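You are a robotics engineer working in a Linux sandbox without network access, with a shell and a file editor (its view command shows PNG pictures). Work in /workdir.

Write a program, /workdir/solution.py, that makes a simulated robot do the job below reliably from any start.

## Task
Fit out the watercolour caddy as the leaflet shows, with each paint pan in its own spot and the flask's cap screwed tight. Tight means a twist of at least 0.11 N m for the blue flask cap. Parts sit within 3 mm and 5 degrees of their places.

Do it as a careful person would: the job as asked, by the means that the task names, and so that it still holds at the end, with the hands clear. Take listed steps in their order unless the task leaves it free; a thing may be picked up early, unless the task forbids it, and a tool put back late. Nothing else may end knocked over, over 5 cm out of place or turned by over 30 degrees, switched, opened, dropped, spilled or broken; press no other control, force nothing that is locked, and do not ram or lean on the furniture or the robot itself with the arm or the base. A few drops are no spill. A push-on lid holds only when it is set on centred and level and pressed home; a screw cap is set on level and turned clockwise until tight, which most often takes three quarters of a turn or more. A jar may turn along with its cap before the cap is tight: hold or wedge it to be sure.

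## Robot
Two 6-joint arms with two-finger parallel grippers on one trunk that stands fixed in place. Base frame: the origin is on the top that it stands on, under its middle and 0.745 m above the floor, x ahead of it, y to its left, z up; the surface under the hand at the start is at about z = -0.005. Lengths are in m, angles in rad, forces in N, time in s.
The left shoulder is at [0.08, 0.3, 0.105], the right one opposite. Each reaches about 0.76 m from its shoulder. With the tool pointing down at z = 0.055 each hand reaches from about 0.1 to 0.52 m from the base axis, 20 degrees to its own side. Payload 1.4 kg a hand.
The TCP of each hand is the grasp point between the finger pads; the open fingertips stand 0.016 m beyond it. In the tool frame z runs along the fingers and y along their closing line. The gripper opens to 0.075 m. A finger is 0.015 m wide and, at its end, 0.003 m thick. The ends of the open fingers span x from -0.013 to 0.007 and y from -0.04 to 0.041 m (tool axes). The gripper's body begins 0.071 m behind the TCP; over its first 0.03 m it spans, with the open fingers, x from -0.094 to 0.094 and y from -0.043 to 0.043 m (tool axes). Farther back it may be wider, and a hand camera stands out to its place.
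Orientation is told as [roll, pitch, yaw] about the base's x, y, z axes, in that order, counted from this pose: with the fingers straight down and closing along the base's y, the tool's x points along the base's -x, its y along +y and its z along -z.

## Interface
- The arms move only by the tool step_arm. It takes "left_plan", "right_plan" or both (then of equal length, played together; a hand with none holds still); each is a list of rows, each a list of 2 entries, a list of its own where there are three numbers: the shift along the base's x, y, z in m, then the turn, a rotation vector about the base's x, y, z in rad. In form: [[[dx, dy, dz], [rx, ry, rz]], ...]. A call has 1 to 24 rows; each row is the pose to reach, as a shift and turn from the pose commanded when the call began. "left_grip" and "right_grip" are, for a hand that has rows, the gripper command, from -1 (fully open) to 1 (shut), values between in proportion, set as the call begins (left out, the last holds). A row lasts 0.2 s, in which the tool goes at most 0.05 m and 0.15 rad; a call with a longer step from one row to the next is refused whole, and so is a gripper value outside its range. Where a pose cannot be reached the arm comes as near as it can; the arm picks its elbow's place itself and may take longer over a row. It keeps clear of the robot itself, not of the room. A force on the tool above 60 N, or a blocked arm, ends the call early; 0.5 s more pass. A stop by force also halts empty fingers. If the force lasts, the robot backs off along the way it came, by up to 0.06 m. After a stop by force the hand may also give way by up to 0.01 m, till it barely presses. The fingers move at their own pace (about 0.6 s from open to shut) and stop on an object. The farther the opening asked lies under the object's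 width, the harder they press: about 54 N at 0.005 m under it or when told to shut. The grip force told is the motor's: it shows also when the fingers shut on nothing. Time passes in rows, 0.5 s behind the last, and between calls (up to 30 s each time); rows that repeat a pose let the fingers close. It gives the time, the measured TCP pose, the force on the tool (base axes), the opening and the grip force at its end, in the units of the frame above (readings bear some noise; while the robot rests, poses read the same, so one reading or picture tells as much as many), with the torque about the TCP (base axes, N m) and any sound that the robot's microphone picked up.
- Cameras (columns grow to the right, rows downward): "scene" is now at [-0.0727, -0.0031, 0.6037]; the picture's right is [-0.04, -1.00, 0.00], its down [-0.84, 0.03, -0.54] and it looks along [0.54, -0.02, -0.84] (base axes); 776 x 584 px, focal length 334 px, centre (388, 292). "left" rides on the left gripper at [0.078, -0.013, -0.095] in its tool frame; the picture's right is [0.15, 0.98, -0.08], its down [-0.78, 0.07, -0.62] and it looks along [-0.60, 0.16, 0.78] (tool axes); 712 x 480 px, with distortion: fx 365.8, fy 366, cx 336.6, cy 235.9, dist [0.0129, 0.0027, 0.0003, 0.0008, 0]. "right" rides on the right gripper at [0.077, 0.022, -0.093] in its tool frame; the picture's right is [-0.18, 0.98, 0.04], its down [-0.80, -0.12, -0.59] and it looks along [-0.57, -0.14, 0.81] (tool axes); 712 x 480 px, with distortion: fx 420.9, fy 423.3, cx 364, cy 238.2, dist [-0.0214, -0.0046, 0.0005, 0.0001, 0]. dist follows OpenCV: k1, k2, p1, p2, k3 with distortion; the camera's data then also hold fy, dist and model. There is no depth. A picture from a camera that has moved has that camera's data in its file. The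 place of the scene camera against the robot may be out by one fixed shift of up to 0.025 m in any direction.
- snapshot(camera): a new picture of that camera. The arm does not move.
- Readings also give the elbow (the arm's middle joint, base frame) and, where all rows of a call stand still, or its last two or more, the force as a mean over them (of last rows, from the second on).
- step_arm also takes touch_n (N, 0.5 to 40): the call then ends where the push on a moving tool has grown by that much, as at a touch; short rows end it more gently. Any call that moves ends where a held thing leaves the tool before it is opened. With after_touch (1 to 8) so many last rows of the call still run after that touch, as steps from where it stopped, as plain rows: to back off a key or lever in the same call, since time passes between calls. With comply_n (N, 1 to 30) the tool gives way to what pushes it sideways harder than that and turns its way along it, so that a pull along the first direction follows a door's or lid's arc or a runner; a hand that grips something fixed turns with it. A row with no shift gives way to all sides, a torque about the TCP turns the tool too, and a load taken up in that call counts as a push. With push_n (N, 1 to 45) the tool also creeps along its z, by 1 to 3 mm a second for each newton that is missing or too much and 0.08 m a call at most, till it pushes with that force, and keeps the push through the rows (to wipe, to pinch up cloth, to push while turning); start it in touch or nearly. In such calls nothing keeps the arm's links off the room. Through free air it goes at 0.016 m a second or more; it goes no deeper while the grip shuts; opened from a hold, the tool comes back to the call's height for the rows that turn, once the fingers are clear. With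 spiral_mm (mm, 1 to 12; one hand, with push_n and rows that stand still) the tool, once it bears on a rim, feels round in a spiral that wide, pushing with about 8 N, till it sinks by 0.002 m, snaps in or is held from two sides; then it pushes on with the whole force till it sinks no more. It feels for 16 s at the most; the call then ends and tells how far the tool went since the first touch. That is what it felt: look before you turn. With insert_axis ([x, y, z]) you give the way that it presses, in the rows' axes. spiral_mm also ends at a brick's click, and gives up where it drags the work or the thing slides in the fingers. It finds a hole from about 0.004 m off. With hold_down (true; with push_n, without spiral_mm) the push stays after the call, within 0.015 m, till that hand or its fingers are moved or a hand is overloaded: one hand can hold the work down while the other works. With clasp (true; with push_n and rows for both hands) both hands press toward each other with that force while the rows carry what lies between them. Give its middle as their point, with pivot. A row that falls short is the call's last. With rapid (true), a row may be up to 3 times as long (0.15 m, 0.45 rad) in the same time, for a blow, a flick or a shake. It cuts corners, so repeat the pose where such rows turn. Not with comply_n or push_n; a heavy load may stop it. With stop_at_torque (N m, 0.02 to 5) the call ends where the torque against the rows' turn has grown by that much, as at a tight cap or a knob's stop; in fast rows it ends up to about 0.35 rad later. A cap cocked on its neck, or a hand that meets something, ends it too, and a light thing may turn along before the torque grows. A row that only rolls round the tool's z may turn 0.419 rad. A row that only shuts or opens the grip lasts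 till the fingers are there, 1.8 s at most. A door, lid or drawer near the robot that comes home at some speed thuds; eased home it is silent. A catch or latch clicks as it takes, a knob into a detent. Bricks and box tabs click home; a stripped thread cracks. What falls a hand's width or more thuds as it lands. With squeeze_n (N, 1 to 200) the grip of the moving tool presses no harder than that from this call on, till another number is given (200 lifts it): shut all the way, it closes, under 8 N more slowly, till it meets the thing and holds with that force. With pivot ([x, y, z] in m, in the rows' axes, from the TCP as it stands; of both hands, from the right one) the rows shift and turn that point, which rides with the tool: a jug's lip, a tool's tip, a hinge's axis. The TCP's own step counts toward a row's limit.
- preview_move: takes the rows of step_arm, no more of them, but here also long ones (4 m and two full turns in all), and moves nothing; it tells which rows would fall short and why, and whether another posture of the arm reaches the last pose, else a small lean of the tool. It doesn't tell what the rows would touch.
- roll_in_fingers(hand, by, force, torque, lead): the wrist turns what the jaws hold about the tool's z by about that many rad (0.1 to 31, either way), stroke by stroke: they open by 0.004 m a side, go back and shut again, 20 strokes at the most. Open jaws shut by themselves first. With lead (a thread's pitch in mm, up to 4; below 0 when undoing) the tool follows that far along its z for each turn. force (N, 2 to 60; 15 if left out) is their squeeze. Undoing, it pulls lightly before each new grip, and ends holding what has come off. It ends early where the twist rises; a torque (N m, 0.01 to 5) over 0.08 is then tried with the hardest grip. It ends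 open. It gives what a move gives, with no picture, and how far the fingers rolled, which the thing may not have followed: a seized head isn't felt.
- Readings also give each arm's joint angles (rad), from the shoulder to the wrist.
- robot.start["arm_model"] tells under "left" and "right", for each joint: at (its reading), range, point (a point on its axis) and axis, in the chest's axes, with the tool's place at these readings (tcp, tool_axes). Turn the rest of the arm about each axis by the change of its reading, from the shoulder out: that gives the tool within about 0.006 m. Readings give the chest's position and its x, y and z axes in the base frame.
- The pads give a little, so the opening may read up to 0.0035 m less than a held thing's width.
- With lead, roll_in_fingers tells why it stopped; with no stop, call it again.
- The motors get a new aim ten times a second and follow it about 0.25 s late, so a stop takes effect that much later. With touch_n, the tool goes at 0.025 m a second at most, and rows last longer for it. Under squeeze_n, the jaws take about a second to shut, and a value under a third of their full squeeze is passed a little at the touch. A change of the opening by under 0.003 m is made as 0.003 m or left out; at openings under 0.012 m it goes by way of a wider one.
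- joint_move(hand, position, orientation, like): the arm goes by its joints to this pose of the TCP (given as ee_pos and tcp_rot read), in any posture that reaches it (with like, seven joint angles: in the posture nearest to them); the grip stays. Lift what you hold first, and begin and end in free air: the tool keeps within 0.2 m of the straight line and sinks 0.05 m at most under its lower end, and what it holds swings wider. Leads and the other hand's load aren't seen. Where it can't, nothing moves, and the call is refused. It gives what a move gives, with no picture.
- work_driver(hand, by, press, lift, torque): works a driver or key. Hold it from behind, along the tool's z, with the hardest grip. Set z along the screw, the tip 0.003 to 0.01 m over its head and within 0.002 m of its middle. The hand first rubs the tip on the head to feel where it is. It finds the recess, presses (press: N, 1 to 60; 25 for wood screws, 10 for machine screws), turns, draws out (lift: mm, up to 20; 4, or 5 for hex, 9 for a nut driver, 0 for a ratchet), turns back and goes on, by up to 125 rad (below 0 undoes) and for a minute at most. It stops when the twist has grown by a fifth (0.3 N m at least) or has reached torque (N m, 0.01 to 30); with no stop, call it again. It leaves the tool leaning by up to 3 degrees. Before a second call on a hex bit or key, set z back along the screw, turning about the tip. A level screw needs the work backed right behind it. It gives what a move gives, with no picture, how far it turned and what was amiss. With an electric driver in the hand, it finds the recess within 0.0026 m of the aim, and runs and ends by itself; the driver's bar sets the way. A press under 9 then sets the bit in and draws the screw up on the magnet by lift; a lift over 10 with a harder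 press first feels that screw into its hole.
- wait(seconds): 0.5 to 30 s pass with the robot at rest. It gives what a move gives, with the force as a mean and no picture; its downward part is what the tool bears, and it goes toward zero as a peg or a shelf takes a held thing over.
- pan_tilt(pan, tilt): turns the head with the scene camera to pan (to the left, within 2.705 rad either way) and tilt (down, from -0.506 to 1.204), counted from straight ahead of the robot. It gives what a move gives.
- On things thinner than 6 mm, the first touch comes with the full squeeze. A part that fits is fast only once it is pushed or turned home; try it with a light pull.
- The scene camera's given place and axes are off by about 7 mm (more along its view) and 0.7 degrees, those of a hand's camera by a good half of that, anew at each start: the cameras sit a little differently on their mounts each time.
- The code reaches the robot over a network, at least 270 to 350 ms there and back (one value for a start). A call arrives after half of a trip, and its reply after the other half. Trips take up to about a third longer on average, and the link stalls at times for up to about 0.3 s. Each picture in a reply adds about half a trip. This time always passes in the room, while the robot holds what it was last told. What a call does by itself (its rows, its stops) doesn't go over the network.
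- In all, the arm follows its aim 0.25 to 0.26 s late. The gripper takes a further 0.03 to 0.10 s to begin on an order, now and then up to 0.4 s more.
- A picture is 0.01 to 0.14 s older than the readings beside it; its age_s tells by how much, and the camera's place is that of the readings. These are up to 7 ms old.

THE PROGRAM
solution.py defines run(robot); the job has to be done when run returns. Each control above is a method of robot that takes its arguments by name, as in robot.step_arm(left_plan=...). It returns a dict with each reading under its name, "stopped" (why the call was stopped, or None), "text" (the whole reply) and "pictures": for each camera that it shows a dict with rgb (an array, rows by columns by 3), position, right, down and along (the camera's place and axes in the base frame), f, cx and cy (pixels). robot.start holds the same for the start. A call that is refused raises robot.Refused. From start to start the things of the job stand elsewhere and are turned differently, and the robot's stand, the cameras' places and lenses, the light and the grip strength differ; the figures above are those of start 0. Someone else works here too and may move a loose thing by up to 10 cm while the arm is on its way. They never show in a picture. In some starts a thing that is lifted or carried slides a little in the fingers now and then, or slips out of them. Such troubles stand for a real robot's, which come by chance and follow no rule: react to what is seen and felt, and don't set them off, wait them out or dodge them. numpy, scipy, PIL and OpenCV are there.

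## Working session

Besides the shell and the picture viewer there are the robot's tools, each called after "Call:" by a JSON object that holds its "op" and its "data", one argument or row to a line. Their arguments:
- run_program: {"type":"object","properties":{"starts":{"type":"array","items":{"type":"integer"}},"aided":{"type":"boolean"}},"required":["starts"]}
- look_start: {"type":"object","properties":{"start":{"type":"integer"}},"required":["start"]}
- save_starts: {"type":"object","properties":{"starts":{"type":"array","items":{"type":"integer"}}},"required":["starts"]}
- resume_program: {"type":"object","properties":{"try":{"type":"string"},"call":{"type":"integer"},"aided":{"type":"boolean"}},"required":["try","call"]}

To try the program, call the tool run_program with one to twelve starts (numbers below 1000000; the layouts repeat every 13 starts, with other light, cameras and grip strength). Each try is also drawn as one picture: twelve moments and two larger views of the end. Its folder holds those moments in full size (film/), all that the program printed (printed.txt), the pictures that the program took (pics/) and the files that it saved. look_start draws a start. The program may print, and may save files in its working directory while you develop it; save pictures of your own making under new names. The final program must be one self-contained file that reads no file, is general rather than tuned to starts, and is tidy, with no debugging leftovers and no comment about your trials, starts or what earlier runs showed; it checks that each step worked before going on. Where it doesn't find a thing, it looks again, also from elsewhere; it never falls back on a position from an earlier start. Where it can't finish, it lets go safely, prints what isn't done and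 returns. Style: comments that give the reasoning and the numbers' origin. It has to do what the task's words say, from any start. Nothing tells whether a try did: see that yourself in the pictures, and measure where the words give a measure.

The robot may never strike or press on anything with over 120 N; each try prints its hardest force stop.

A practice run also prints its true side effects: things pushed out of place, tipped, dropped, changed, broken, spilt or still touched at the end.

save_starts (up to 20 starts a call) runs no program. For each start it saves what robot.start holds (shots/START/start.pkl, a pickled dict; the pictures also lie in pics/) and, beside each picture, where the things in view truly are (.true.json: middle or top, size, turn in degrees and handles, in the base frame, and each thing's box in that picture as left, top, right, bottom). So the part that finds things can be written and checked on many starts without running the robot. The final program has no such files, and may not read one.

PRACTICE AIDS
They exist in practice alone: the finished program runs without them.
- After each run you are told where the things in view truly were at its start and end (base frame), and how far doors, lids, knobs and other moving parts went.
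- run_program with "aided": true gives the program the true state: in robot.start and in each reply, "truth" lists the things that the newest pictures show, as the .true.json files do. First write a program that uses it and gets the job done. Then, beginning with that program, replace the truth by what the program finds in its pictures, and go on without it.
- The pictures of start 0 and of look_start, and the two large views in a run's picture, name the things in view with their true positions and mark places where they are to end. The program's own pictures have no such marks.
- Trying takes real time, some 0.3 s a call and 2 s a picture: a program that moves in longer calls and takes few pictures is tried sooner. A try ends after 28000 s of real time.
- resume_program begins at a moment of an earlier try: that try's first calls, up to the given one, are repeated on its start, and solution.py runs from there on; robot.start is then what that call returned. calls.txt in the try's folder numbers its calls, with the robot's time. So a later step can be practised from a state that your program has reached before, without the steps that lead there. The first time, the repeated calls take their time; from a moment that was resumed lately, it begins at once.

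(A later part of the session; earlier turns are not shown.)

```bash
cd /workdir && cat src/e_arm.py src/f_calib.py
```

```text
# ---------------------------------------------------------------- one arm
# The world frame is nearly the base frame, but with z = 0 on the board and tied to the caddy as
# first seen. Each arm learns its own errors against that frame. Paths are lists of joint angles.

JOINTS = [0, 1, 3, 4, 5, 6]  # the third of the seven readings is a dummy
# A joint rests this far behind its command, the shoulder the more the farther it reaches (per m),
# and the link this much farther behind the motor. All were measured in small moves to and fro.
FRICTION = np.array([6.3, 2.0, 9.0, 10.0, 10.5, 7.5]) / 1000
FRICTION_BY_REACH = np.array([0, 33, 0, 0, 0, 0]) / 1000
BACKLASH = np.array([2.3, 0.6, 0.0, 1.4, 1.8, 1.0]) / 1000
# An arm's errors, typical value and spread: shift of the base (3), offsets of the joints (6),
# their sag per metre of the hand's lever (6), and shift of the TCP on the hand (3).
TYPICAL_ERRORS = np.r_[np.zeros(9), 0, 0.015, 0.04, 0.1, 0.02, 0, np.zeros(3)]
ERROR_SPREAD = np.r_[[0.02] * 3, 0.03, 0.02, 0.025, [0.045] * 3, 1e-4, 0.015, 0.03, 0.03, 0.03, 1e-4, [0.0015] * 3]
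HAND_CENTRE = np.array([-35, 0, -85]) * MM
HAND_CORNERS = np.vstack([grid([115], (-25, 0, 25), [-95]), grid((22, -17, -55, -94), (-65, 0, 65), [-55])]) * MM
FULL_OPENING = 75 * MM
TIP = 16 * MM  # from the TCP to the fingertips
DOWN = np.diag([-1.0, 1.0, -1.0])


def pointing(position, yaw, lean=0.0, side=0.0):
    """Tool pose with the fingers down, the camera facing along `yaw`, leant ahead and sideways."""
    return frame(position, turn(Z * yaw) @ turn(-Y * lean) @ turn(X * side) @ DOWN)


class Arm:
    def __init__(self, robot, side):
        self.robot, self.side = robot, side
        model, chest = robot.start['arm_model'][side], np.array(robot.start['chest position'])
        self.rest = np.array(model['at'])[JOINTS]
        # The margin to the joints' ends leaves room for the friction's lead.
        self.low, self.high = (np.array(model['range'])[JOINTS] + (0.03, -0.03)).T
        self.points, axes = np.array(model['point'])[JOINTS] + chest, np.array(model['axis'])[JOINTS]
        self.axes = axes / np.linalg.norm(axes, axis=1, keepdims=True)
        self.rest_tool = from_axes(chest + model['tcp'], model['tool_axes'])
        self.screws = np.zeros((6, 4, 4))
        self.screws[:, :3, :3] = np.cross(np.eye(3), self.axes[:, None])
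        self.screws[:, :3, 3] = np.cross(self.points, self.axes)
        self.errors = TYPICAL_ERRORS.copy()
        self.sample_view = View(robot.start['pictures'][side])
        self.mount = inverse(self.rest_tool) @ self.sample_view.pose
        hide_hand(self.sample_view, self.rest_tool, FULL_OPENING)
        self.sense = np.zeros(6)  # the way each joint last moved, from -1 to 1
        self.aim, self.aim_known = self.rest_tool, False  # the command that rows are counted from
        self.read(robot.start)

    def read(self, reply):
        self.motors = np.array(reply[self.side + '_joint angles'])[JOINTS]
        self.q = self.motors - BACKLASH * self.sense
        self.opening = reply[self.side + '_opening']
        self.force, self.moment = np.array(reply[self.side + '_wrist_force']), np.array(reply[self.side + '_moment'])

    def chain(self, q):
        """Tool pose and Jacobian as the robot itself reckons them."""
        angles = (q - self.rest)[:, None, None]
        links = np.eye(4) + np.sin(angles) * self.screws + (1 - np.cos(angles)) * (self.screws @ self.screws)
        for i in range(1, 6):
            links[i] = links[i - 1] @ links[i]
        tool = links[5] @ self.rest_tool
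        axes = np.einsum('ijk,ik->ij', links[:, :3, :3], self.axes)
        points = np.einsum('ijk,ik->ij', links[:, :3, :3], self.points) + links[:, :3, 3]
        return tool, np.vstack([np.cross(axes, tool[:3, 3] - points).T, axes.T])

    def true_chain(self, q):
        """Tool pose and Jacobian in the world, with the arm's errors taken into account."""
        shift, offsets, sags, tcp = np.split(self.errors, [3, 9, 15])
        tool, jacobian = self.chain(q + offsets)
        centre = tool[:3, :3] @ HAND_CENTRE
        sag = jacobian @ (-sags * (jacobian[2] + jacobian[3] * centre[1] - jacobian[4] * centre[0]))
        return nudged(tool, shift + sag[:3] + tool[:3, :3] @ tcp, sag[3:]), jacobian

    def tool(self, q=None):
        return self.true_chain(self.q if q is None else q)[0]

    def base(self):
        return (self.points[0] + self.errors[:3]) * (1, 1, 0)

    def bearing(self, position):
        offset = position - self.base()
        return np.arctan2(offset[1], offset[0])

    def leeway(self, q):
        """How far a posture is from the joints' ends, or, at 0.1 m to the radian, from the arm's own foot.

        By preview_move, the robot keeps the hand 0.06 m from the foot's axis, and 0.08 m on its left.
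        """
        corners = (carry(self.chain(q)[0], HAND_CORNERS) - self.points[0]).T
        room = np.hypot(corners[0], corners[1] - corners[1].clip(0, 0.02)).min() - 0.06
        return min((q - self.low).min(), (self.high - q).min(), room / 0.1)

    def solve(self, pose, near=None):
        """Joint angles for a tool pose, or None."""
        if near is None:
            bearing = self.bearing(carry(pose, HAND_CENTRE))
            near = np.array([-bearing, 0.4, 1.6, 1.1, np.pi / 2, wrapped(yaw_of(pose @ frame(rotation=DOWN)) - bearing)])
        q = np.array(near, float)
        for _ in range(15):
            tool, jacobian = self.true_chain(q)
            miss = difference(tool, pose)
            if np.abs(miss).max() < 3e-5:
                return q if self.leeway(q) > 0 else None
            step = np.linalg.solve(jacobian.T @ jacobian + 1e-6 * np.eye(6), jacobian.T @ miss)
            q += step * min(1, 0.5 / np.abs(step).max())
        return None

    def raised(self, q, rise):
        """Joint angles with the TCP that much higher, the tool leaning as little as the reach needs."""
        pose = nudged(self.tool(q), Z * max(rise, 0))
        return least_squares(lambda angles: difference(self.tool(angles), pose) * (50, 50, 50, 1, 1, 1),
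                             np.clip(q, self.low, self.high), bounds=(self.low, self.high), max_nfev=12).x

    def through(self, poses):
        """Joint angles for a row of poses that begins near the present one."""
        path = [self.q]
        for pose in poses:
            path.append(self.solve(pose, path[-1]))
            if path[-1] is None:
                raise Trouble(f'the {self.side} arm cannot reach there')
        return path[1:]

    def rows(self, corners, stride):
        """Rows from the present angles through the corners, ending gently so that no joint overshoots."""
        corners = np.array([self.q] + list(corners))
        lengths = [0.0]
        for a, b in zip(corners, corners[1:]):
            motion = self.chain((a + b) / 2)[1] @ (b - a)
            # A row may hold 0.05 m or 0.15 rad, hence the third.
            lengths.append(max(np.linalg.norm(motion[:3]), np.linalg.norm(motion[3:]) / 3, 1e-6))
        along = np.cumsum(lengths)
        marks = [0.0]
        while marks[-1] < along[-1]:
            left = along[-1] - marks[-1]
            step = min(stride, 0.012 + marks[-1], 0.002 + 0.6 * left)
            marks.append(min(marks[-1] + step, along[along > marks[-1]][0]))
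        return np.array([np.interp(marks[1:], along, joint) for joint in corners.T]).T

    def lose_aim(self):
        self.aim, self.aim_known = self.chain(self.motors)[0], False

    def send(self, poses, opening=None, **options):
        if opening is not None:
            options[self.side + '_grip'] = float(np.clip(1 - 2 * opening / FULL_OPENING, -1, 1))
        plan = [difference(self.aim, pose).reshape(2, 3).tolist() for pose in poses]
        try:
            reply = self.robot.step_arm(**{self.side + '_plan': plan}, **options)
        except self.robot.Refused as reason:
            raise Trouble(f'a move of the {self.side} arm was refused: {reason}')
        self.read(reply)
        self.aim = poses[-1]
        if reply['stopped'] or 'out of reach' in reply['text']:
            note('STOP', self.side, reply['stopped'])  #dbg
            self.lose_aim()
        if reply['stopped'] or np.linalg.norm((self.chain(self.motors)[0] - poses[-1])[:3, 3]) > 30 * MM:
            raise Trouble(f"the {self.side} arm was stopped: {reply['stopped'] or 'it fell short'}")

    def relax(self, opening, **options):
        """Stop pushing on anything, and set the fingers."""
        self.send([self.chain(self.motors)[0]])
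        self.send([self.aim], opening, **options)  # only a row that stands still waits for the fingers
        note('grip', self.side, 'w %.1f' % (self.opening * 1e3), self.force, self.moment)  #dbg

    def play(self, rows, free=True, **options):
        """Play rows of joint angles, leading each joint by its friction while it moves.

        After a move through free air, what is left of the error corrects the command.
        """
        start, goal, lead, commands = self.q, rows[-1], np.zeros(6), []
        for before, q in zip([start, *rows], [*rows, goal]):
            self.sense, lead = np.clip((self.sense, lead) + (q - before) / 0.002, -1, 1)
            reach = np.linalg.norm((self.chain(q)[0][:3, 3] - self.points[0])[:2])
            commands.append(q + BACKLASH * self.sense + lead * (FRICTION + FRICTION_BY_REACH * reach))
        poses = [self.aim]
        for command in commands + [goal + BACKLASH * self.sense]:
            last, pose = poses[-1], self.chain(command)[0]
            step = difference(last, pose)
            parts = int(max(np.linalg.norm(step[:3]) / 0.048, np.linalg.norm(step[3:]) / 0.145)) + 1
            poses += [blend(last, pose, (part + 1) / parts) for part in range(parts)]
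        for chunk in np.array_split(poses[1:], (len(poses) + 22) // 24):
            self.send(chunk, **options)
        miss = self.q - goal
        note('play', self.side, len(poses), free, (miss * 1e3).round(1), (difference(self.tool(goal), self.tool()) * 1e3).round(1), self.force, 'w %.1f' % (self.opening * 1e3))  #dbg
        if free:
            # A joint that was hardly driven may rest anywhere within its friction, which tells nothing.
            driven = (np.abs(lead) == 1) & (np.abs(goal - start) > 0.03)
            within = np.clip(miss, -0.02, 0.02)
            shift = self.chain(self.q)[1] @ (miss - within + driven * within * (0.25 if self.aim_known else 1.0))
            self.aim, self.aim_known = nudged(self.aim, shift[:3], shift[3:]), self.aim_known or driven.sum() > 3

    def move(self, corners, stride=0.04, **options):
        self.play(self.rows(corners, stride), **options)

    def settle(self, pose, **options):
        """Go to a nearby pose, and again if the joints' friction leaves more than their usual 1 mm."""
        for _ in range(3):
            self.move(self.through([pose]), 0.02, **options)
            miss = difference(pose, self.tool())
            if np.linalg.norm(miss[:3] * (1, 1, 0.6)) < 1.2 * MM and np.linalg.norm(miss[3:]) < 0.8 * DEG:
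                break

    def would_see(self, q, points):
        """Which of the points the camera would show past the open fingers."""
        in_camera = carry(inverse(self.tool(q) @ self.mount), points)
        return self.sample_view.shows(self.sample_view.pixels(in_camera)) & (in_camera[:, 2] > 0)

    def snapshot(self):
        view = View(self.robot.snapshot(camera=self.side)['pictures'][self.side])
        view.pose = self.tool() @ self.mount
        return view

    def look(self):
        view = self.snapshot()
        view.side = self.side
        hide_hand(view, self.tool(), self.opening)
        store('view', self.side, TAG[0], view.pose, self.tool(), self.opening, self.robot.truth, packed())  #dbg
        return view
# ---------------------------------------------------------------- calibration

def spot_caddy(view):
    """Pose and size of the caddy in a picture of the scene camera, or None."""
    plan = Plan(view, (0.33, 0.0), np.array([0.33, 0.6]), DECK * MM, 3 * MM)
    places = [plan.match(scaled(CADDY_EDGES, size * MM), np.arange(-42, 43, 3) * DEG, 1, 0)[0] + (size,)
              for size in np.arange(0.9, 1.13, 0.05)]
    _, x, y, yaw, size = max(places)
    fit = Fit(view, scaled(CADDY_EDGES, size * MM), upright((x, y, 0), yaw), trust((10, 10, 5), (0.7, 0.7, 3)),
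              reaches=(3, 2, 2))
    note('caddy in scene', np.round(max(places), 3), fit.quality, fit.seen)  #dbg
    return (upright(fit.pose[:3, 3] * (1, 1, 0), yaw_of(fit.pose)), size) if fit.quality > 0.4 else None


# Roll, lean, sideways lean, height and greatest reach of the calibration views. They differ enough
# for each joint's error to show by itself; the fingers stay above the tallest part.
STANCES = [(0.2, 0.5, 0.0, 0.15, 0.27), (0.7, 0.1, 0.2, 0.11, 0.42), (1.6, -0.2, 0.0, 0.12, 0.45),
           (1.5, 0.25, -0.25, 0.11, 0.32), (0.4, 0.3, -0.2, 0.11, 0.45), (0.0, 0.1, 0.2, 0.13, 0.36),
           (-0.5, 0.3, 0.2, 0.11, 0.27), (-0.9, 0.0, -0.2, 0.11, 0.42), (-1.6, -0.2, 0.0, 0.12, 0.45),
           (-1.5, 0.25, 0.25, 0.13, 0.34)]


def calibration_postures(arm, caddy):
    """For each stance, the joint angles from which most of the caddy shows."""
    marks = carry(caddy, CADDY_EDGES[::5, :3] * MM)
    postures = []
    for roll, lean, side, height, reach in STANCES:
        choices = []
        for radius, bearing in grid(np.arange(reach, 0.17, -0.03), arm.bearing(caddy[:3, 3]) + np.arange(-0.6, 0.61, 0.1)):
            position = arm.base() + turn(Z * bearing) @ (radius, 0, height)
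            q = arm.solve(pointing(position, bearing + roll, lean, side))
            if q is not None and -0.16 < carry(inverse(caddy), position)[0] < 0.09:
                choices.append((arm.would_see(q, marks).mean() + radius, q))
        if choices:
            postures.append(max(choices, key=lambda choice: choice[0])[1])
    return postures


def find_mount(arm, views):
    """Where the camera sits on the hand. In the mean of the views only the fingers stay sharp."""
    mean = copy(views[0])
    mean.image, mean.pose = sum(view.image for view in views) / len(views), arm.mount
    edges = finger_edges(arm.opening)
    # The mount is told to about 4 mm and 0.3 degrees.
    shifts = grid(np.arange(-12, 12.1), np.arange(-12, 12.1), np.arange(-12, 12.1, 3)) @ arm.mount[:3, :3].T
    start = likeliest(mean, edges, np.array([frame(shift * MM) for shift in shifts]), 2.0)[0]
    fit = Fit(mean, edges, np.eye(4), trust(5, 0.25), start=start, reaches=(6, 5, 4, 3, 2, 2))
    note('mount', arm.side, (untwist(fit.pose) * 1e3).round(1), fit.quality)  #dbg
    if fit.quality < 0.6:
        raise Trouble(f'the {arm.side} camera does not show the fingers')
    return inverse(fit.pose) @ arm.mount


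def find_caddy(view, edges, expected, blockers=()):
    """Fit the caddy in a hand's view that may be aimed wrongly by up to 10 degrees."""
    swings = grid(np.arange(-10, 10.1, 0.8), np.arange(-10, 10.1, 0.8), np.arange(-6, 6.1, 2)) * DEG
    in_camera = inverse(view.pose) @ expected
    poses = np.array([view.pose @ frame(rotation=turn(swing)) @ in_camera for swing in swings])
    fits = [Fit(view, edges, expected, trust(30, 6), blockers, start, (10, 8, 5, 3, 2, 2))
            for start in likeliest(view, edges, poses, 3.0, 4)]
    return max(fits, key=lambda fit: fit.quality * fit.count)


def fit_errors(sightings, caddy):
    """Set the arms' errors from sightings (arm, angles, fit, camera pose) of the caddy.

    Returns by what factor the caddy is larger than fitted (and so was farther away), and how many
    standard deviations each sighting is off.
    """
    arms = list(dict.fromkeys(sighting[0] for sighting in sightings))
    rows = []
    for arm, q, fit, camera in sightings:
        seen = inverse(camera) @ fit.pose
        # Beside the fit's own error, the arm's model leaves 0.6 mm and 0.2 degrees at the tool.
        in_tool = arm.mount @ seen
        spread = np.array([untwist(inverse(in_tool) @ twist(step) @ in_tool)
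                           for step in np.diag([0.6 * MM] * 3 + [0.2 * DEG] * 3)])
        covariance = spread.T @ spread + 2 * np.linalg.inv(fit.information + trust(30, 6))
        rows.append((arm, q, seen, np.linalg.inv(np.linalg.cholesky(covariance))))

    def misses(unknowns):
        for arm, own in zip(arms, unknowns[1:].reshape(len(arms), -1)):
            arm.errors = TYPICAL_ERRORS + own * ERROR_SPREAD
        growth = 1 + 0.05 * unknowns[0]
        return np.array([weight @ untwist(inverse(frame(seen[:3, 3] * growth, seen[:3, :3]))
                                          @ inverse(arm.tool(q) @ arm.mount) @ caddy)
                         for arm, q, seen, weight in rows])

    unknowns, trusted = np.zeros(1 + len(arms) * len(ERROR_SPREAD)), np.ones((len(rows), 1))
    for _ in range(3):
        unknowns = least_squares(lambda u: np.r_[(misses(u) * trusted).ravel(), u], unknowns, max_nfev=3).x
        wrong = np.sqrt((misses(unknowns) ** 2).mean(1, keepdims=True))
        trusted = 1 / (1 + (wrong / 3) ** 2)
    note('calib', wrong.ravel().round(1), [(arm.errors * 1e3).round(0) for arm in arms])  #dbg
    return 1 + 0.05 * unknowns[0], wrong.ravel()


def sight_caddy(arm, caddy, size):
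    """Look at the caddy from all stances and return the good sightings.

    A first round finds it by a wide search wherever that is unmistakable; with the errors that
    follow from those, the second round knows where to expect it in every picture.
    """
    views = []
    for q in calibration_postures(arm, caddy):
        arm.move([q])
        views.append((arm.q, arm.snapshot()))
    arm.mount = find_mount(arm, [view for _, view in views])
    edges, growth = scaled(CADDY_EDGES, size * MM), 1.0
    for first_round in (True, False):
        sightings = []
        for q, view in views:
            view.pose = arm.tool(q) @ arm.mount
            hide_hand(view, arm.tool(q), arm.opening)
            expected = frame(view.pose[:3, 3] + (caddy[:3, 3] - view.pose[:3, 3]) / growth, caddy[:3, :3])
            fit = (find_caddy(view, edges, expected) if first_round
                   else Fit(view, edges, expected, trust(30, 6), reaches=(10, 8, 5, 3, 2, 2)))
            note('sight', arm.side, fit.quality, fit.seen, (difference(expected, fit.pose) * 1e3).round(0))  #dbg
            if fit.quality > 0.65 and fit.seen > 0.15:
                sightings.append((arm, q, fit, view.pose))
        if len(sightings) < (1 if first_round else 5):
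            raise Trouble(f'the {arm.side} camera did not see the caddy well enough')
        growth = fit_errors(sightings, caddy)[0]
    return sightings
```

```bash
cd /workdir && cat src/g_find.py src/h_plan.py
```

```text
# ---------------------------------------------------------------- finding parts

# How well a calibrated arm knows the pose of a standing part: searched for, or seen before.
STANDING = trust((15, 15, 2), (0.7, 0.7, 20))
KNOWN = trust((4, 4, 2), (0.7, 0.7, 3))
NEARBY = offsets((np.arange(-9, 9.1, 1.5), np.arange(-9, 9.1, 1.5), 0), (0, 0, (-3, -1.5, 0, 1.5, 3)))
# Red, green and blue of each paint as a share of the pan's white shell, seen without glare.
PAINTS = {'yellow': (1.1, 1.0, 0.26), 'orange': (1.06, 0.63, 0.26), 'red': (0.91, 0.33, 0.28),
          'pink': (0.99, 0.64, 0.86), 'purple': (0.54, 0.34, 0.79), 'blue': (0.28, 0.4, 0.86),
          'teal': (0.27, 0.74, 0.8), 'green': (0.37, 0.67, 0.34), 'beige': (0.96, 0.82, 0.5),
          'brown': (0.56, 0.38, 0.3), 'grey': (0.59, 0.67, 0.76), 'black': (0.3, 0.3, 0.31)}
# How a part's top differs from what is round it (the brush's handle from its ferrule), as weights
# on log red, green and blue; and about half of the least difference that was measured.
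COLOUR_MARKS = {'rack': ((-1, -1, -1), 0.7), 'cup': ((-1, -1, -1), 0.6), 'cap': ((-1, 0, 1), 0.2),
                'eraser': ((1, -1, 0), 0.04), 'brush': ((1, -1, 0), 0.15)}
# The leaflet's foot is at least this far beyond the caddy's middle. It leans back by 30 degrees.
LEAFLET = 0.2
GAZE_RADIUS = 0.16


def gaze(camera):
    """The middle of what a hand camera shows of the board. The fingers fill its lower corners."""
    ray = camera[:3, :3] @ (0, -0.3, 1)
    return camera[:3, 3] - ray * camera[2, 3] / ray[2]


def candidates(view, kind, centre, half, count, yaws=None):
    """Rough poses at which a part's outline lies on picture edges, near `centre` and at its height."""
    cell = (2.5 if kind.box.max() > 0.1 else 1.5) * MM
    if yaws is None:
        # Between two yaws the ends move by about two cells.
        yaws = np.arange(0, min(kind.period, np.pi) or 1e-3, 4 * cell / kind.box[:2].max())
    plan = Plan(view, centre, half + kind.box[:2].max() * 0.6, centre[2] + kind.level, cell)
    poses = [upright((x, y, centre[2]), yaw) for score, x, y, yaw in plan.match(kind.outline, yaws, count, 12 * MM, half)
             if score > 0.22]
    if kind.period > np.pi:
        poses = [pose @ upright(Y * shift * MM, yaw) for pose in poses for yaw in (0, np.pi) for shift in (-4, 0, 4)]
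    return poses


def colour_at(view, points):
    """Median log colour at those of the points that show."""
    pixels = view.project(points)
    pixels = pixels[view.shows(pixels)]
    return np.log(np.median(view.colours(pixels), 0) + 10) if len(pixels) else np.full(3, np.nan)


def colour_fits(view, kind, pose):
    if kind.name not in COLOUR_MARKS:
        return True
    own = kind.sole() * 0.8 + Z * kind.level
    other = ring(NOWHERE, 1, 'foot')[:, :3] * (0.7 * kind.box + 12 * MM)
    if kind.name == 'brush':
        own, other = (grid([0], np.linspace(*span, 9), [6]) * kind.unit for span in ((-33, 20), (-58, -43)))
    weights, least = COLOUR_MARKS[kind.name]
    return (colour_at(view, carry(pose, own)) - colour_at(view, carry(pose, other))) @ weights > least


def merit(view, kind, fit):
    """How sure one picture makes it that the part is at the fitted pose, from 0 to 1."""
    return fit.quality * min(1, 0.3 + fit.seen) * (1 if colour_fits(view, kind, fit.pose) else 0.7)


def same_place(kind, a, b, shift, angle):
    turned = abs(wrapped(yaw_of(a) - yaw_of(b), kind.period)) if kind.period else 0
    return np.linalg.norm(a[:2, 3] - b[:2, 3]) < shift and turned < angle


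class Thing:
    """A part, by what is known of it."""

    def __init__(self, kind, pose):
        self.kind, self.pose, self.name, self.seated = kind, pose, kind.name, False
        self.colours, self.doubtful = [], False  # a pan's paint as seen, and whether it belies the name
        self.failures = []  # the arms and grips with which handling it went wrong

    def solids(self):
        return self.kind.solids(self.pose)

    def sample_colour(self, view, fit):
        if self.kind.name == 'pan' and fit.quality > 0.6 and fit.seen > 0.7:
            paint = colour_at(view, carry(fit.pose, self.kind.sole() * 0.65 + Z * self.kind.level))
            shell = view.project(carry(fit.pose, rim(14.7 * Z, (30.9, 19.9), 1.5)[:, :3] * self.kind.unit))
            white = np.log(np.percentile(view.colours(shell), 80, axis=0) + 10)
            self.colours.append((view.side, paint, white))


class Workplace:
    """The map: where the caddy and the parts are."""

    def __init__(self, caddy, size):
        self.caddy = self.board = caddy
        self.leaflet = Solid(caddy @ frame((LEAFLET, -0.4, 0), turn(-Y * 60 * DEG)), np.array([0.6, 0.52, 0]))
        self.unit = size * MM
        self.kinds = {name: Kind(name, self.unit) for name in Kind.TABLE}
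        self.things, self.area, self.eyes = [], None, []  # eyes: where the camera has searched from

    def seat(self, name):
        return self.caddy @ frame(SEATS[name] * self.unit)

    def caddy_solids(self):
        return [Solid(self.caddy @ frame(np.r_[centre, 0] * self.unit), np.array(size) * self.unit)
                for centre, size in CADDY_SOLIDS]

    def part_solids(self, *without):
        return [solid for thing in self.things if thing not in without for solid in thing.solids()]

    def solids_near(self, pose, reach, *without):
        return [solid for solid in [self.leaflet] + self.caddy_solids() + self.part_solids(*without)
                if solid.distance(pose[None, :3, 3])[0] < reach]

    def spots(self):
        """Points all over the board beside and behind the caddy."""
        spots = carry(self.board, grid(np.arange(-0.09, 0.18, 0.05), np.arange(-0.8, 0.8, 0.05), [0]))
        return spots[(np.abs(spots[:, 1]) < 0.51) & (self.caddy_solids()[0].distance(spots) > 0.01)]

    def outline_area(self):
        """Note the part of the board that things stand on."""
        corners = grid((-105, 105), (-140, 140), [0]) * self.unit
        points = [carry(self.caddy, corners)] + [carry(thing.pose, thing.kind.sole()) for thing in self.things]
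        self.area = cv2.convexHull(np.vstack(points)[:, :2].astype(np.float32))

    def missing(self):
        return [kind for kind in self.kinds.values() if sum(thing.kind is kind for thing in self.things) < kind.count]

    def has_room(self, kind, pose):
        """Whether a part could stand there, beside what is known and in front of the leaflet."""
        core = carry(pose, kind.sole() * 0.8 + Z * 5 * MM)
        return (clearance(core, self.caddy_solids() + self.part_solids()) > -2 * MM
                and carry(inverse(self.board), pose[:3, 3])[0] < LEAFLET)

    def guesses(self, view):
        """(merit, kind, pose) of whatever looks like one of the missing parts in a view."""
        for kind in self.missing():
            # The brush lies on a rest.
            level = Z * (6.5 * self.unit if kind.name == 'brush' else 0)
            poses = candidates(view, kind, gaze(view.pose) + level, GAZE_RADIUS, 20)
            for pose in [pose for pose in poses if self.has_room(kind, pose)][:{'pan': 9, 'brush': 12}.get(kind.name, 3)]:
                fit = Fit(view, kind.edges, pose, STANDING + kind.steady)
                yield merit(view, kind, fit), kind, fit.pose

    def identify(self, views, guesses):
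        """Enter those guesses in the map that hold in several views and take up free room."""
        tried = []
        for worth, kind, pose in sorted(guesses, key=lambda guess: -guess[0]):
            if worth < 0.5 or any(thing.kind is kind and same_place(kind, thing.pose, pose, 5 * MM, 8 * DEG)
                                  for _, thing in tried):
                continue
            thing, merits = Thing(kind, pose), [0.4, 0.4]
            for view in views:
                if view.shows(view.project(carry(pose, kind.outline[:, :3]))).mean() > 0.4:
                    fit = Fit(view, kind.edges, pose, KNOWN, reaches=(8, 5, 3, 2))
                    merits.append(merit(view, kind, fit))
                    thing.sample_colour(view, fit)
            thing.merits = np.sort(merits[2:])[::-1]  #dbg
            tried.append((np.sort(merits)[-3:].mean(), thing))
        for worth, thing in sorted(tried, key=lambda entry: -entry[0]):
            free = self.has_room(thing.kind, thing.pose)
            if worth > 0.5 and free: note('guess', thing.name, worth, thing.merits[:6], 'free' * bool(free), 'TAKEN' * bool(free and worth > .62 and thing.kind in self.missing()), (carry(inverse(self.board), thing.pose[:3, 3]) * 1e3).round(1), round(yaw_of(thing.pose) / DEG))  #dbg
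            if free and worth > 0.62 and thing.kind in self.missing():
                self.things.append(thing)
        self.name_pans()

    def name_pans(self):
        """Share out the colours among the loose pans. Glare only adds white, so a pan's darkest view counts."""
        pans = [thing for thing in self.things if thing.colours]
        loose = [pan for pan in pans if not pan.seated]
        names = [name for name in PAINTS if not any(pan.seated and pan.name == f'{name} pan' for pan in pans)]
        white = lambda camera: np.median([shell for pan in pans for side, _, shell in pan.colours if side == camera], 0)
        costs = np.zeros((len(loose), len(names)))
        for row, pan in zip(costs, loose):
            colour = min((np.exp(paint - white(side)) for side, paint, _ in pan.colours), key=min)
            miss = colour - [PAINTS[name] for name in names]
            # Shade changes the brightness more than the hue, so brightness counts half.
            row[:] = ((miss - 0.5 * miss.mean(1, keepdims=True)) ** 2).sum(1)
        for row, column in zip(*linear_sum_assignment(costs)):
            loose[row].name = f'{names[column]} pan'
            # The two paints that are most alike lie 0.04 apart.
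            loose[row].doubtful = costs[row, column] - costs[row].min() > 0.02
            loose[row].cost = costs[row, column], np.sort(np.r_[costs[row], 9])[:2]  #dbg

    def track(self, view, thing):
        """Correct a loose part's pose from a close view. Returns the fit."""
        fit = search(view, thing.kind.edges, thing.pose, KNOWN + thing.kind.steady, self.part_solids(thing), NEARBY)
        note('track', thing.name, fit.quality, fit.seen, (difference(thing.pose, fit.pose) * 1e3).round(1))  #dbg
        if fit.quality > 0.5 and fit.seen > 0.3:
            thing.pose = upright(fit.pose[:3, 3], yaw_of(fit.pose))
            thing.sample_colour(view, fit)
        return fit

    def track_caddy(self, view):
        """The caddy's pose as this view shows it, by its own edges and those of the parts in it."""
        seated = [thing for thing in self.things if thing.seated]
        empty = [edges for name, edges in POCKET_EDGES.items() if all(thing.name != name for thing in seated)]
        models = [(None, scaled(np.vstack([DECK_EDGES] + empty), self.unit))]
        for thing in seated:
            models.append((thing, moved(thing.kind.seated_edges, inverse(self.caddy) @ thing.pose)))
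        edges = np.vstack([model[Trace(view, model, self.caddy, self.part_solids(owner)).index] for owner, model in models])
        fit = search(view, edges, self.caddy, trust((5, 5, 2.5), (0.8, 0.8, 3)), (), NEARBY)
        note('caddy', fit.quality, fit.count, (difference(self.caddy, fit.pose) * 1e3).round(1))  #dbg
        if fit.quality < 0.45 or fit.count < 30:
            raise Trouble('the caddy is not where it was')
        self.move_caddy(upright(fit.pose[:3, 3] * (1, 1, 0), yaw_of(fit.pose)))
        return fit.pose

    def sits(self, view, caddy, thing):
        """Whether a view with the caddy at that pose shows the part in its seat; None if it cannot tell.

        A part that is caught on its pocket's rim shows at least 2.8 mm off.
        """
        seat = caddy @ frame(SEATS[thing.name] * self.unit)
        fit = search(view, thing.kind.seated_edges, seat, trust((4, 4, 1), (1, 1, 3)), self.part_solids(thing), NEARBY)
        if fit.seen > 0.3:
            points = fit.trace.points
            off = np.percentile(np.linalg.norm(carry(fit.pose, points) - carry(seat, points), axis=1), 80)
            note('SEATED', thing.name, fit.quality, fit.seen, 'off', off * 1e3, (untwist(inverse(seat) @ fit.pose) * 1e3).round(1), true_offset(JOB[0], thing.name))  #dbg
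            return bool(fit.quality > 0.4 and off < (2.5 + 0.4 * thing.kind.play) * MM)

    def move_caddy(self, pose):
        for thing in self.things:
            if thing.seated:
                thing.pose = pose @ inverse(self.caddy) @ thing.pose
        self.caddy = pose
# ---------------------------------------------------------------- choosing how to take and set a part

# `tool` is the tool's pose in the part's frame, `width` what lies between the fingers.
Grip = namedtuple('Grip', 'tool width cost label')
# An arm holding a part at `pose`; `gap` is how far each open finger stands off the part there.
Stance = namedtuple('Stance', 'cost arm grip pose gap')
HOVER = 28 * MM  # the hand comes and goes straight over this height at least
TAKING_GAPS, LEAVING_GAPS = np.array([6, 4.5, 3, 2]) * MM, np.array([4, 2.5]) * MM


def by_cost(options):
    return sorted(filter(None, options), key=lambda option: option[0])


def grips(kind):
    """Ways to hold a part across two opposite sides. A tool that leans about that line reaches elsewhere."""
    for quarter in range(round(kind.period / (90 * DEG)) or 1):
        width = kind.box[1 - quarter % 2]
        for lean in (0, 0.25, -0.25, 0.5, -0.5) if width < FULL_OPENING - 12 * MM else ():
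            # The fingertips are 7 mm wide to either side; the lower corner keeps its height.
            tips = pointing(Z * (kind.tips + 7 * MM * abs(np.sin(lean))), quarter * 90 * DEG, lean)
            yield Grip(tips @ frame(-TIP * Z), width, 10 * lean ** 2, (quarter, lean))


def stance(arm, kind, poses, grip, solids, gaps):
    """The cheapest stance at any of the poses, or None. Room of 3 mm or a leeway of 0.06 rad cost 1 each."""
    options = []
    for pose in poses if np.linalg.norm(poses[0][:3, 3] - arm.base()) < 0.6 else ():
        tool = pose @ grip.tool
        q = arm.solve(tool)
        above = None if q is None else arm.solve(nudged(tool, HOVER * Z), q)
        if above is not None:
            # What the part stands in or on is always close under the fingertips; 5 mm higher it is not.
            room, gap = max((min(gap, clearance(carry(tool, hand_points(grip.width + 2 * gap)) + 5 * MM * Z, solids)), gap)
                            for gap in gaps)
            leeway = min(arm.leeway(q), arm.leeway(above))
            if room > 0.8 * MM:
                options.append(Stance(grip.cost + (3 * MM / room) ** 2 + 0.06 / leeway, arm, grip, pose, gap))
    return min(options, key=lambda option: option.cost, default=None)


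class Planner:
    """Plans the way of one part on the present map."""

    def __init__(self, workplace, arms, thing):
        self.map, self.arms, self.thing, self.kind = workplace, arms, thing, thing.kind

    def stance(self, arm, pose, grip, gaps, like=None):
        """The best stance for the part at this pose; with `like`, turned much as in that one."""
        grip = grip._replace(cost=grip.cost + self.thing.failures.count((arm.side, grip.label)))
        poses = [twin for twin in self.kind.twins(pose) if like is None or abs(yaw_of(inverse(like) @ twin)) < 20 * DEG]
        return poses and stance(arm, self.kind, poses, grip, self.map.solids_near(pose, 0.12, self.thing), gaps)

    def free_places(self):
        """Poses with 20 mm of free board all round, first those that both arms reach best.

        They lie among the places where things first stood, for only there is surely board.
        """
        spots = [spot for spot in grid(np.arange(0.1, 0.5, 0.02), np.arange(-0.5, 0.5, 0.02), [0])
                 if cv2.pointPolygonTest(self.map.area, tuple(spot[:2]), True) > 0.02]
        solids = self.map.caddy_solids() + self.map.part_solids(self.thing)
        for spot in sorted(spots, key=lambda spot: max(np.linalg.norm(spot - arm.base()) for arm in self.arms)):
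            for yaw in np.arange(0, self.kind.period or 1e-3, 15 * DEG) if clearance(spot[None], solids) > 0.02 else ():
                sole = carry(upright(spot, yaw), self.kind.sole())
                if clearance(sole, solids) > 0.02 and all(cv2.pointPolygonTest(self.map.area, tuple(point[:2]), False) > 0
                                                          for point in sole[[0, -1]]):
                    yield upright(spot, yaw)

    def stopover(self, arm, grip, onward=None):
        """A stance to put the part down on the board, where the stance `onward` can take over."""
        options = []
        for pose in self.free_places():
            put = self.stance(arm, pose, grip, LEAVING_GAPS)
            take = put and (self.stance(onward.arm, pose, onward.grip, TAKING_GAPS) if onward else put)
            if take:
                options.append((put.cost + take.cost, put))
            if len(options) == 12:
                break
        return by_cost(options)[0][1] if options else None

    def route(self, seat):
        """Stances to take the part and to set it, and whether the second is the seat or a stopover."""
        takes, sets, direct = [], [], []
        for arm in self.arms:
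            for grip in grips(self.kind):
                takes.append(self.stance(arm, self.thing.pose, grip, TAKING_GAPS))
                sets.append(self.stance(arm, seat, grip, LEAVING_GAPS))
                if takes[-1] and sets[-1]:
                    direct.append((takes[-1].cost + sets[-1].cost, takes[-1], sets[-1], True))
        # A stopover allows another arm and another grip at the seat, for the price of handling twice.
        relayed = [(take.cost + put.cost + 2.5, take, put, False) for take in by_cost(takes)[:2] for put in by_cost(sets)[:2]]
        for _, take, put, final in by_cost(direct + relayed):
            put = put if final else self.stopover(take.arm, take.grip, put)
            if put:
                return take, put, final
        raise Trouble(f'no arm can take the {self.thing.name} to its seat')

    def stroke(self):
        """The longest clockwise row of stances, 0.1 rad apart, in which one arm can turn the part where it is."""
        solids, strokes = self.map.solids_near(self.thing.pose, 0.15, self.thing), []
        for arm in self.arms:
            position = self.thing.pose[:3, 3]
            for grip in grips(self.kind):
                row = []
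                for roll in np.arange(1.9, -1.95, -0.1):
                    here = stance(arm, self.kind, [upright(position, arm.bearing(position) + roll)], grip, solids, [8 * MM])
                    row = row + [here] if here and here.cost < grip.cost + 2 else []
                    # More than half a turn at a time gains little, and an upright hand is worth some length.
                    strokes.append((np.mean([each.cost for each in row] or 9) - 0.1 * min(len(row), 30), row[-30:]))
        return by_cost(strokes)[0][1]
```

```bash
cd /workdir && cat src/i_job.py
```

```text
# ---------------------------------------------------------------- the job

SQUEEZE = 25
IN_HAND = trust((2, 0.7, 2), (0.7, 2, 0.7))
SLIPS = offsets((np.arange(-6, 6.1), 0, np.arange(-6, 6.1)), (0, np.arange(-12, 12.1, 3), 0))


class Job:
    def __init__(self, robot):
        self.robot, self.arms = robot, [Arm(robot, side) for side in ('left', 'right')]
        self.map, self.busy, self.target = None, None, None
        JOB[0] = self  #dbg
        self.load, self.grip, self.held = None, None, None  # the part in hand, its grip and its pose in the tool

    # -------------------------------------------------- getting about

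    def park(self, arm):
        bearing = 60 * DEG * np.sign(arm.base()[1])
        self.travel(arm, arm.solve(pointing(arm.base() + turn(Z * bearing) @ (0.2, 0, 0.13), bearing)))
        self.busy = None

    def travel(self, arm, goal, **options):
        """Go up, across above everything on the board, and down. The other arm makes way first."""
        if self.busy not in (None, arm):
            self.park(self.busy)
        self.busy = arm
        # Until all is found, reckon with the flask on top of the caddy.
        tallest = (max(solid.top() for solid in self.map.caddy_solids() + self.map.part_solids(self.load))
                   if self.map and not self.map.missing() else 0.085)
        height = tallest + 18 * MM + TIP + (self.load.kind.tips if self.load else 0)
        corners = [arm.raised(q, height - arm.tool(q)[2, 3]) for q in (arm.q, goal)]
        if min(arm.leeway(q) for q in np.linspace(*corners, 12)[1:-1]) < -0.01:
            # The camera would swing through the arm's foot, so the hand turns farther out.
            bearing = -np.mean(corners, 0)[0]
            corners.insert(1, arm.solve(pointing(arm.base() + turn(Z * bearing) @ (0.24, 0, height), bearing)))
        arm.move(corners + [goal], **options)

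    # -------------------------------------------------- looking

    def calibrate(self):
        for arm in self.arms:
            self.park(arm)
        self.robot.pan_tilt(pan=0.0, tilt=1.0)
        caddy, size = spot_caddy(View(self.robot.snapshot(camera='scene')['pictures']['scene']))
        self.truth0 = self.robot.truth  #dbg
        sightings = []
        for arm in self.arms:
            sightings += sight_caddy(arm, caddy, size)
            self.park(arm)
        self.map = Workplace(caddy, size * fit_errors(sightings, caddy)[0])

    def lookouts(self):
        """Postures all over the board, with the fingers above the tallest part and clear of the leaflet."""
        for arm in self.arms:
            for radius, roll, lean in grid(np.arange(0.16, 0.5, 0.05), np.arange(-1.5, 1.6, 0.75), (-0.2, 0.05, 0.3)):
                ahead = arm.solve(pointing(arm.base() + (radius, 0, 0.122), roll, lean))
                for swing in np.arange(-1.5, 1.5, 0.05 / radius) if ahead is not None else ():
                    q = ahead + swing * np.eye(6)[0]
                    tool = arm.tool(q)
                    if (tool[0, 3] > 0.16 and tool[1, 3] * np.sign(arm.base()[1]) > -0.05
                            and carry(inverse(self.map.board), tool[:3, 3])[0] < LEAFLET - 0.04):
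                        yield arm, q

    def look_at(self, spots, times):
        """Take as few pictures as show each spot that many times, from new places each time."""
        postures = list(self.lookouts())
        cameras = np.array([arm.tool(q) @ arm.mount for arm, q in postures])
        marks = spots[:, None] + np.vstack([grid((-15, 15), (-15, 15), [10]), 50 * Z]) * MM
        shown = np.array([arm.would_see(q, marks.reshape(-1, 3)).reshape(len(spots), -1).all(1)
                          & (np.linalg.norm(spots - gaze(camera), axis=1) < GAZE_RADIUS - 0.015)
                          for (arm, q), camera in zip(postures, cameras)])
        # Of two views that show the same, the nearer is better.
        worth = shown / np.linalg.norm(spots - cameras[:, None, :3, 3], axis=2)
        for eye in self.map.eyes:
            worth[np.linalg.norm(cameras[:, :3, 3] - eye, axis=1) < 0.04] *= 0.8
        wanted, chosen = np.full(len(spots), times), []
        while (worth @ wanted).max() > 0:
            chosen.append((worth @ wanted).argmax())
            wanted = (wanted - shown[chosen[-1]]).clip(0)
            self.map.eyes.append(cameras[chosen[-1], :3, 3])
            worth[np.linalg.norm(cameras[:, :3, 3] - self.map.eyes[-1], axis=1) < 0.05] = 0
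        views = []
        while chosen:
            chosen.sort(key=lambda i: (postures[i][0] is self.busy, -np.abs(postures[i][1] - postures[i][0].q).sum()))
            arm, q = postures[chosen.pop()]
            self.travel(arm, q, opening=FULL_OPENING)
            views.append(arm.look())
        return views

    def survey(self, spots):
        """Look for the missing parts at these spots. A second round passes over what the first has found."""
        TAG[0] = 'survey'  #dbg
        views = self.look_at(spots, 3)
        for _ in range(2):
            self.map.identify(views, [guess for view in views for guess in self.map.guesses(view)])

    # -------------------------------------------------- taking and setting

    def hover(self, stance, thing):
        """Go above a stance, high enough to clear all around by 12 mm, and take a picture."""
        arm, tool = stance.arm, stance.pose @ stance.grip.tool
        points = carry(tool, hand_points(stance.grip.width if self.load else FULL_OPENING))
        if self.load:
            points = np.vstack([points, carry(stance.pose, thing.kind.sole())])
        solids = self.map.solids_near(stance.pose, 0.15, self.load)
        rise = HOVER
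        while clearance(points + rise * Z, solids) < 12 * MM:
            rise += 2 * MM
        self.travel(arm, arm.raised(arm.solve(tool), rise), opening=None if self.load else FULL_OPENING)
        return arm.look()

    def shut(self, thing, squeeze):
        self.busy.relax(0, squeeze_n=squeeze)
        if not -4.5 * MM < self.busy.opening - self.grip.width < 2 * MM:
            raise Trouble(f'the fingers did not close on the {thing.name}')

    def take(self, thing, stance):
        arm, grip, kind, name = stance.arm, stance.grip, thing.kind, thing.name
        self.grip = grip
        TAG[0] = 'take ' + thing.name  #dbg
        view = self.hover(stance, thing)
        fit = self.map.track(view, thing)
        if fit.quality < 0.5:
            raise Trouble(f'the {name} is not where it was')
        self.map.name_pans()
        note('COLOUR', name, getattr(thing, 'cost', None))  #dbg
        if thing.name != name or thing.doubtful:
            raise Trouble(f'from close by, that is not the {name}')
        for other in self.map.things:
            if other is not thing and not other.seated and clearance(thing.pose[None, :3, 3], other.solids()) < 0.045:
                self.map.track(view, other)
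        stance = Planner(self.map, self.arms, thing).stance(arm, thing.pose, grip, TAKING_GAPS, stance.pose)
        if not stance:
            raise Trouble(f'there is no room for the fingers at the {thing.name}')
        tool = stance.pose @ grip.tool
        arm.settle(nudged(tool, Z * (kind.box[2] - kind.tips + 6 * MM)), opening=grip.width + 2 * stance.gap)
        for _ in range(2):
            arm.move(arm.through([tool]), 0.008, free=False)
            if abs(arm.tool()[2, 3] - tool[2, 3]) < 1.5 * MM:
                break
        if arm.tool()[2, 3] - tool[2, 3] > 3 * MM:
            raise Trouble(f'the fingers did not get down beside the {thing.name}')
        self.shut(thing, SQUEEZE)
        # The fingers centre and square the part; along them it stays where it stood.
        stray = untwist(inverse(arm.tool()) @ tool) * (1, 0, 1, 0, 1, 0)
        note('stray', thing.name, (stray * 1e3).round(1), 'gap', stance.gap, 'cost', stance.cost, 'dw %.1f' % ((arm.opening - grip.width) * 1e3))  #dbg
        self.load, self.held = thing, twist(stray) @ inverse(grip.tool)

    def release(self, gap):
        arm = self.busy
        arm.relax(self.grip.width + 2 * gap)
        self.load = None
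        arm.move([arm.raised(arm.q, rise * HOVER) for rise in (0.5, 1.3)], 0.015)

    def sight_load(self, view):
        """Measure how the part lies in the fingers now."""
        tool = self.busy.tool()
        fit = search(view, moved(self.load.kind.edges, self.held), tool, IN_HAND, (), SLIPS)
        note('held', self.load.name, fit.quality, fit.seen, (untwist(inverse(tool) @ fit.pose) * 1e3).round(1))  #dbg
        if fit.quality > 0.4:
            self.held = inverse(tool) @ fit.pose @ self.held
        self.load.pose = tool @ self.held

    def sight_seat(self, view, stance, name):
        """Measure the part and its seat in one picture, so that the camera's errors cancel."""
        self.sight_load(view)
        seat, period = self.map.track_caddy(view) @ frame(SEATS[name] * self.map.unit), self.load.kind.period
        # The turn about the vertical that was planned among the part's twins.
        turned = yaw_of(inverse(seat) @ stance.pose)
        return seat @ upright(NOWHERE, turned - (wrapped(turned, period) if period else 0))

    def set_down(self, stance):
        arm, thing = stance.arm, self.load
        TAG[0] = 'down ' + thing.name  #dbg
        self.sight_load(self.hover(stance, thing))
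        tool = stance.pose @ inverse(self.held)
        arm.move(arm.through([nudged(tool, height * MM * Z) for height in (10, -3)]), 0.008, free=False)
        self.release(stance.gap)
        thing.pose = stance.pose

    def way_in(self, seat, corner):
        """Tool poses that lead the part into its pocket by one corner, given by its signs in the caddy.

        A pocket leaves 0.6 mm a side, and the arm is good to about 2 mm. So the part comes down
        tilted and 2.5 mm short, with that corner 4 mm lower. The soft arm then draws the corner against
        the pocket's walls, levels the part and presses it down, each with about 4 N.
        """
        kind = self.load.kind
        toward = seat[:3, :3].T @ self.map.caddy[:3, :3] @ (*corner, 0) * (1, 1, 0)
        low_point = toward * kind.box / 2 * (1 if kind.period else np.sqrt(0.5))
        tilt = np.cross(Z, toward * 4 * (1 + kind.play) * MM / kind.box)
        # Row, and there: mm toward the corner, mm over the rim, share of the tilt.
        keys = np.array([(0, -2.5, 4, 1), (3, -2.5, -4.5, 1), (7, 5.5, -5, 1), (12, 4, -6, 0), (15, 1, -kind.depth / MM - 3, 0)])
        keys[:4, 1] += np.sign(keys[:4, 1]) * kind.play
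        rows = np.array([np.interp(np.arange(16), keys[:, 0], column) for column in keys.T[1:]]).T
        return [seat @ frame(low_point + Z * kind.depth + (toward * ahead + Z * height) * MM, turn(tilt * share))
                @ frame(-low_point) @ inverse(self.held) for ahead, height, share in rows]

    def insert(self, stance, name):
        arm, thing = stance.arm, self.load
        TAG[0] = 'insert ' + name  #dbg
        seat = self.sight_seat(self.hover(stance, thing), stance, name)
        corners = {'cap': [(0, 0)], 'brush': [(0, 1), (0, -1)]}.get(name, [(1, 1), (-1, -1), (-1, 1), (1, -1)])
        leeways = [arm.solve(nudged(self.way_in(seat, corner)[0], 5 * MM * Z), arm.q) for corner in corners]
        corners = [corner for corner, q in zip(corners, leeways) if q is not None and arm.leeway(q) > 0.02]
        for corner, share in zip(corners * 3, (0.45, 0.55, 0.7)):
            arm.settle(self.way_in(seat, corner)[0])
            seat = self.sight_seat(arm.look(), stance, name)
            way = self.way_in(seat, corner)
            if np.linalg.norm(difference(arm.tool(), way[0])[:2]) > 1.5 * MM:
                arm.settle(way[0])
            arm.play(arm.through(way[1:]), free=False)
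            left = (inverse(seat) @ arm.tool() @ self.held)[2, 3]
            note('PRESSED', name, corner, (untwist(inverse(seat) @ arm.tool() @ self.held) * 1e3).round(1), arm.force)  #dbg
            if left < share * thing.kind.depth:
                return
            arm.move([arm.raised(arm.q, thing.kind.depth - left + 8 * MM)], 0.008)
        raise Trouble(f'the {name} did not go in')

    def screw(self, cap):
        """Turn the cap clockwise, stroke by stroke, until the wrist feels it tight.

        The twist reads right to 0.03 N m, so 0.2 is safely more than the 0.11 asked for. The grip
        begins light, so that the fingers slip on the cap before the caddy turns or the thread strips.
        """
        stroke = Planner(self.map, self.arms, cap).stroke()
        arm, self.grip = stroke[0].arm, stroke[0].grip
        TAG[0] = 'screw'  #dbg
        note('STROKE', arm.side, self.grip.label, len(stroke))  #dbg
        centre = carry(self.map.track_caddy(self.hover(stroke[0], cap)), SEATS['cap'] * self.map.unit)
        # The cap sinks by 3.5 mm on its thread; the soft arm follows it from a command below that.
        back, forth = ([frame(centre + Z * height * MM, each.pose[:3, :3]) @ self.grip.tool for each in stroke]
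                       for height in (2, -2))
        squeeze, wide = 14, self.grip.width + 2 * stroke[0].gap
        for _ in range(300 // len(stroke)):  # 30 rad, more than twice the thread
            arm.settle(back[0], opening=wide)
            self.shut(cap, squeeze)
            for part in np.array_split(forth[1:], len(forth) // 4):
                arm.move(arm.through(part), free=False, squeeze_n=squeeze)
                note('TURN', squeeze, arm.moment)  #dbg
                if arm.moment[2] > 0.2:
                    print(f'The cap is tight at {arm.moment[2]:.2f} N m.')
                    return self.release(stroke[0].gap)
                squeeze += 5 * (arm.moment[2] > 0.09)
            arm.relax(wide)
            arm.move(arm.through(back[::-1]))
        raise Trouble('the cap does not get tight')

    def check(self, thing):
        """Make sure by eye that the part just left is in its seat; if in doubt, from more places."""
        TAG[0] = 'check ' + thing.name  #dbg
        self.busy.relax(FULL_OPENING)
        view = self.busy.look()
        # From where the hand left it, the brush shows with one end only.
        if (thing.name == 'brush' or not self.map.sits(view, self.map.track_caddy(view), thing)) and self.inspect([thing]):
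            raise Trouble(f'the {thing.name} does not sit in its place')

    def inspect(self, things):
        """Those of the seated parts that most of several new views show out of place."""
        votes = np.zeros(len(things))
        ends = np.vstack([carry(thing.pose, np.outer((-0.4, 0.4), Y * thing.kind.box)) for thing in things])
        for view in self.look_at(ends, 3):
            caddy = self.map.track_caddy(view)
            votes += [{True: 1, False: -1, None: 0}[self.map.sits(view, caddy, thing)] for thing in things]
        note('VOTES', votes)  #dbg
        return [thing for thing, vote in zip(things, votes) if vote < 0]

    # -------------------------------------------------- the steps

    def loose(self, name):
        """The loose part for a seat, or None. Of two racks, the nearer."""
        return min((thing for thing in self.map.things if not thing.seated and thing.name in (name, name.split()[-1])
                    and thing.name != 'pan' and not thing.doubtful),
                   key=lambda thing: np.linalg.norm(thing.pose[:3, 3] - self.map.seat(name)[:3, 3]), default=None)

    def fit_in(self, name):
        self.target = thing = self.loose(name)
        if thing is None:
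            raise Trouble(f'the {name} is not to be seen')
        for _ in range(3):
            take, put, final = Planner(self.map, self.arms, thing).route(self.map.seat(name))
            note('ROUTE', name, take.arm.side, final, take.cost, put.cost, take.grip.label)  #dbg
            self.take(thing, take)
            if final:
                self.insert(put, name)
                self.release(put.gap)
                thing.pose, thing.name, thing.seated = self.map.seat(name), name, True
                if name == 'cap':
                    self.screw(thing)
                return self.check(thing)
            self.set_down(put)
        raise Trouble(f'the {name} does not get nearer to its seat')

    def let_go(self):
        """Put down on free board what is in the hand, and lift the hand clear."""
        arm = self.busy
        if self.load and arm.opening > self.grip.width - 4.5 * MM:
            arm.relax(0)
            if arm.opening > self.grip.width - 4.5 * MM:
                return self.set_down(Planner(self.map, self.arms, self.load).stopover(arm, self.grip))
        if self.load:
            self.load.pose = upright(arm.tool()[:3, 3] * (1, 1, 0))
        self.load = None
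        if arm:
            arm.relax(arm.opening + 5 * MM)
            arm.move([arm.raised(arm.q, rise * (0.1 - arm.tool()[2, 3])) for rise in (0.3, 1)], 0.015)

    def recover(self, thorough):
        """Empty the hand and find the part again: nearby, or with all other loose parts anew."""
        thing = self.target
        if thing and self.busy and self.grip:
            thing.failures.append((self.busy.side, self.grip.label))
        self.let_go()
        spots = self.map.spots()
        if thing in self.map.things:
            self.map.things.remove(thing)
            where = thing.pose[:3, 3] * (1, 1, 0)
            self.survey(np.vstack([where, spots[np.linalg.norm(spots - where, axis=1) < 0.12]]))
        if thorough or thing is None or self.map.missing():
            self.map.things = [thing for thing in self.map.things if thing.seated]
            self.survey(spots)

    def step(self, name):
        for attempt in range(4):
            try:
                if attempt:
                    self.recover(attempt > 1)
                return self.fit_in(name)
            except Trouble as trouble:
                print(f'While fitting the {name}: {trouble}.')
                note('TROUBLE', trouble); checkpoint(self, 'trouble')  #dbg
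        raise Trouble(f'the {name} could not be fitted')
```

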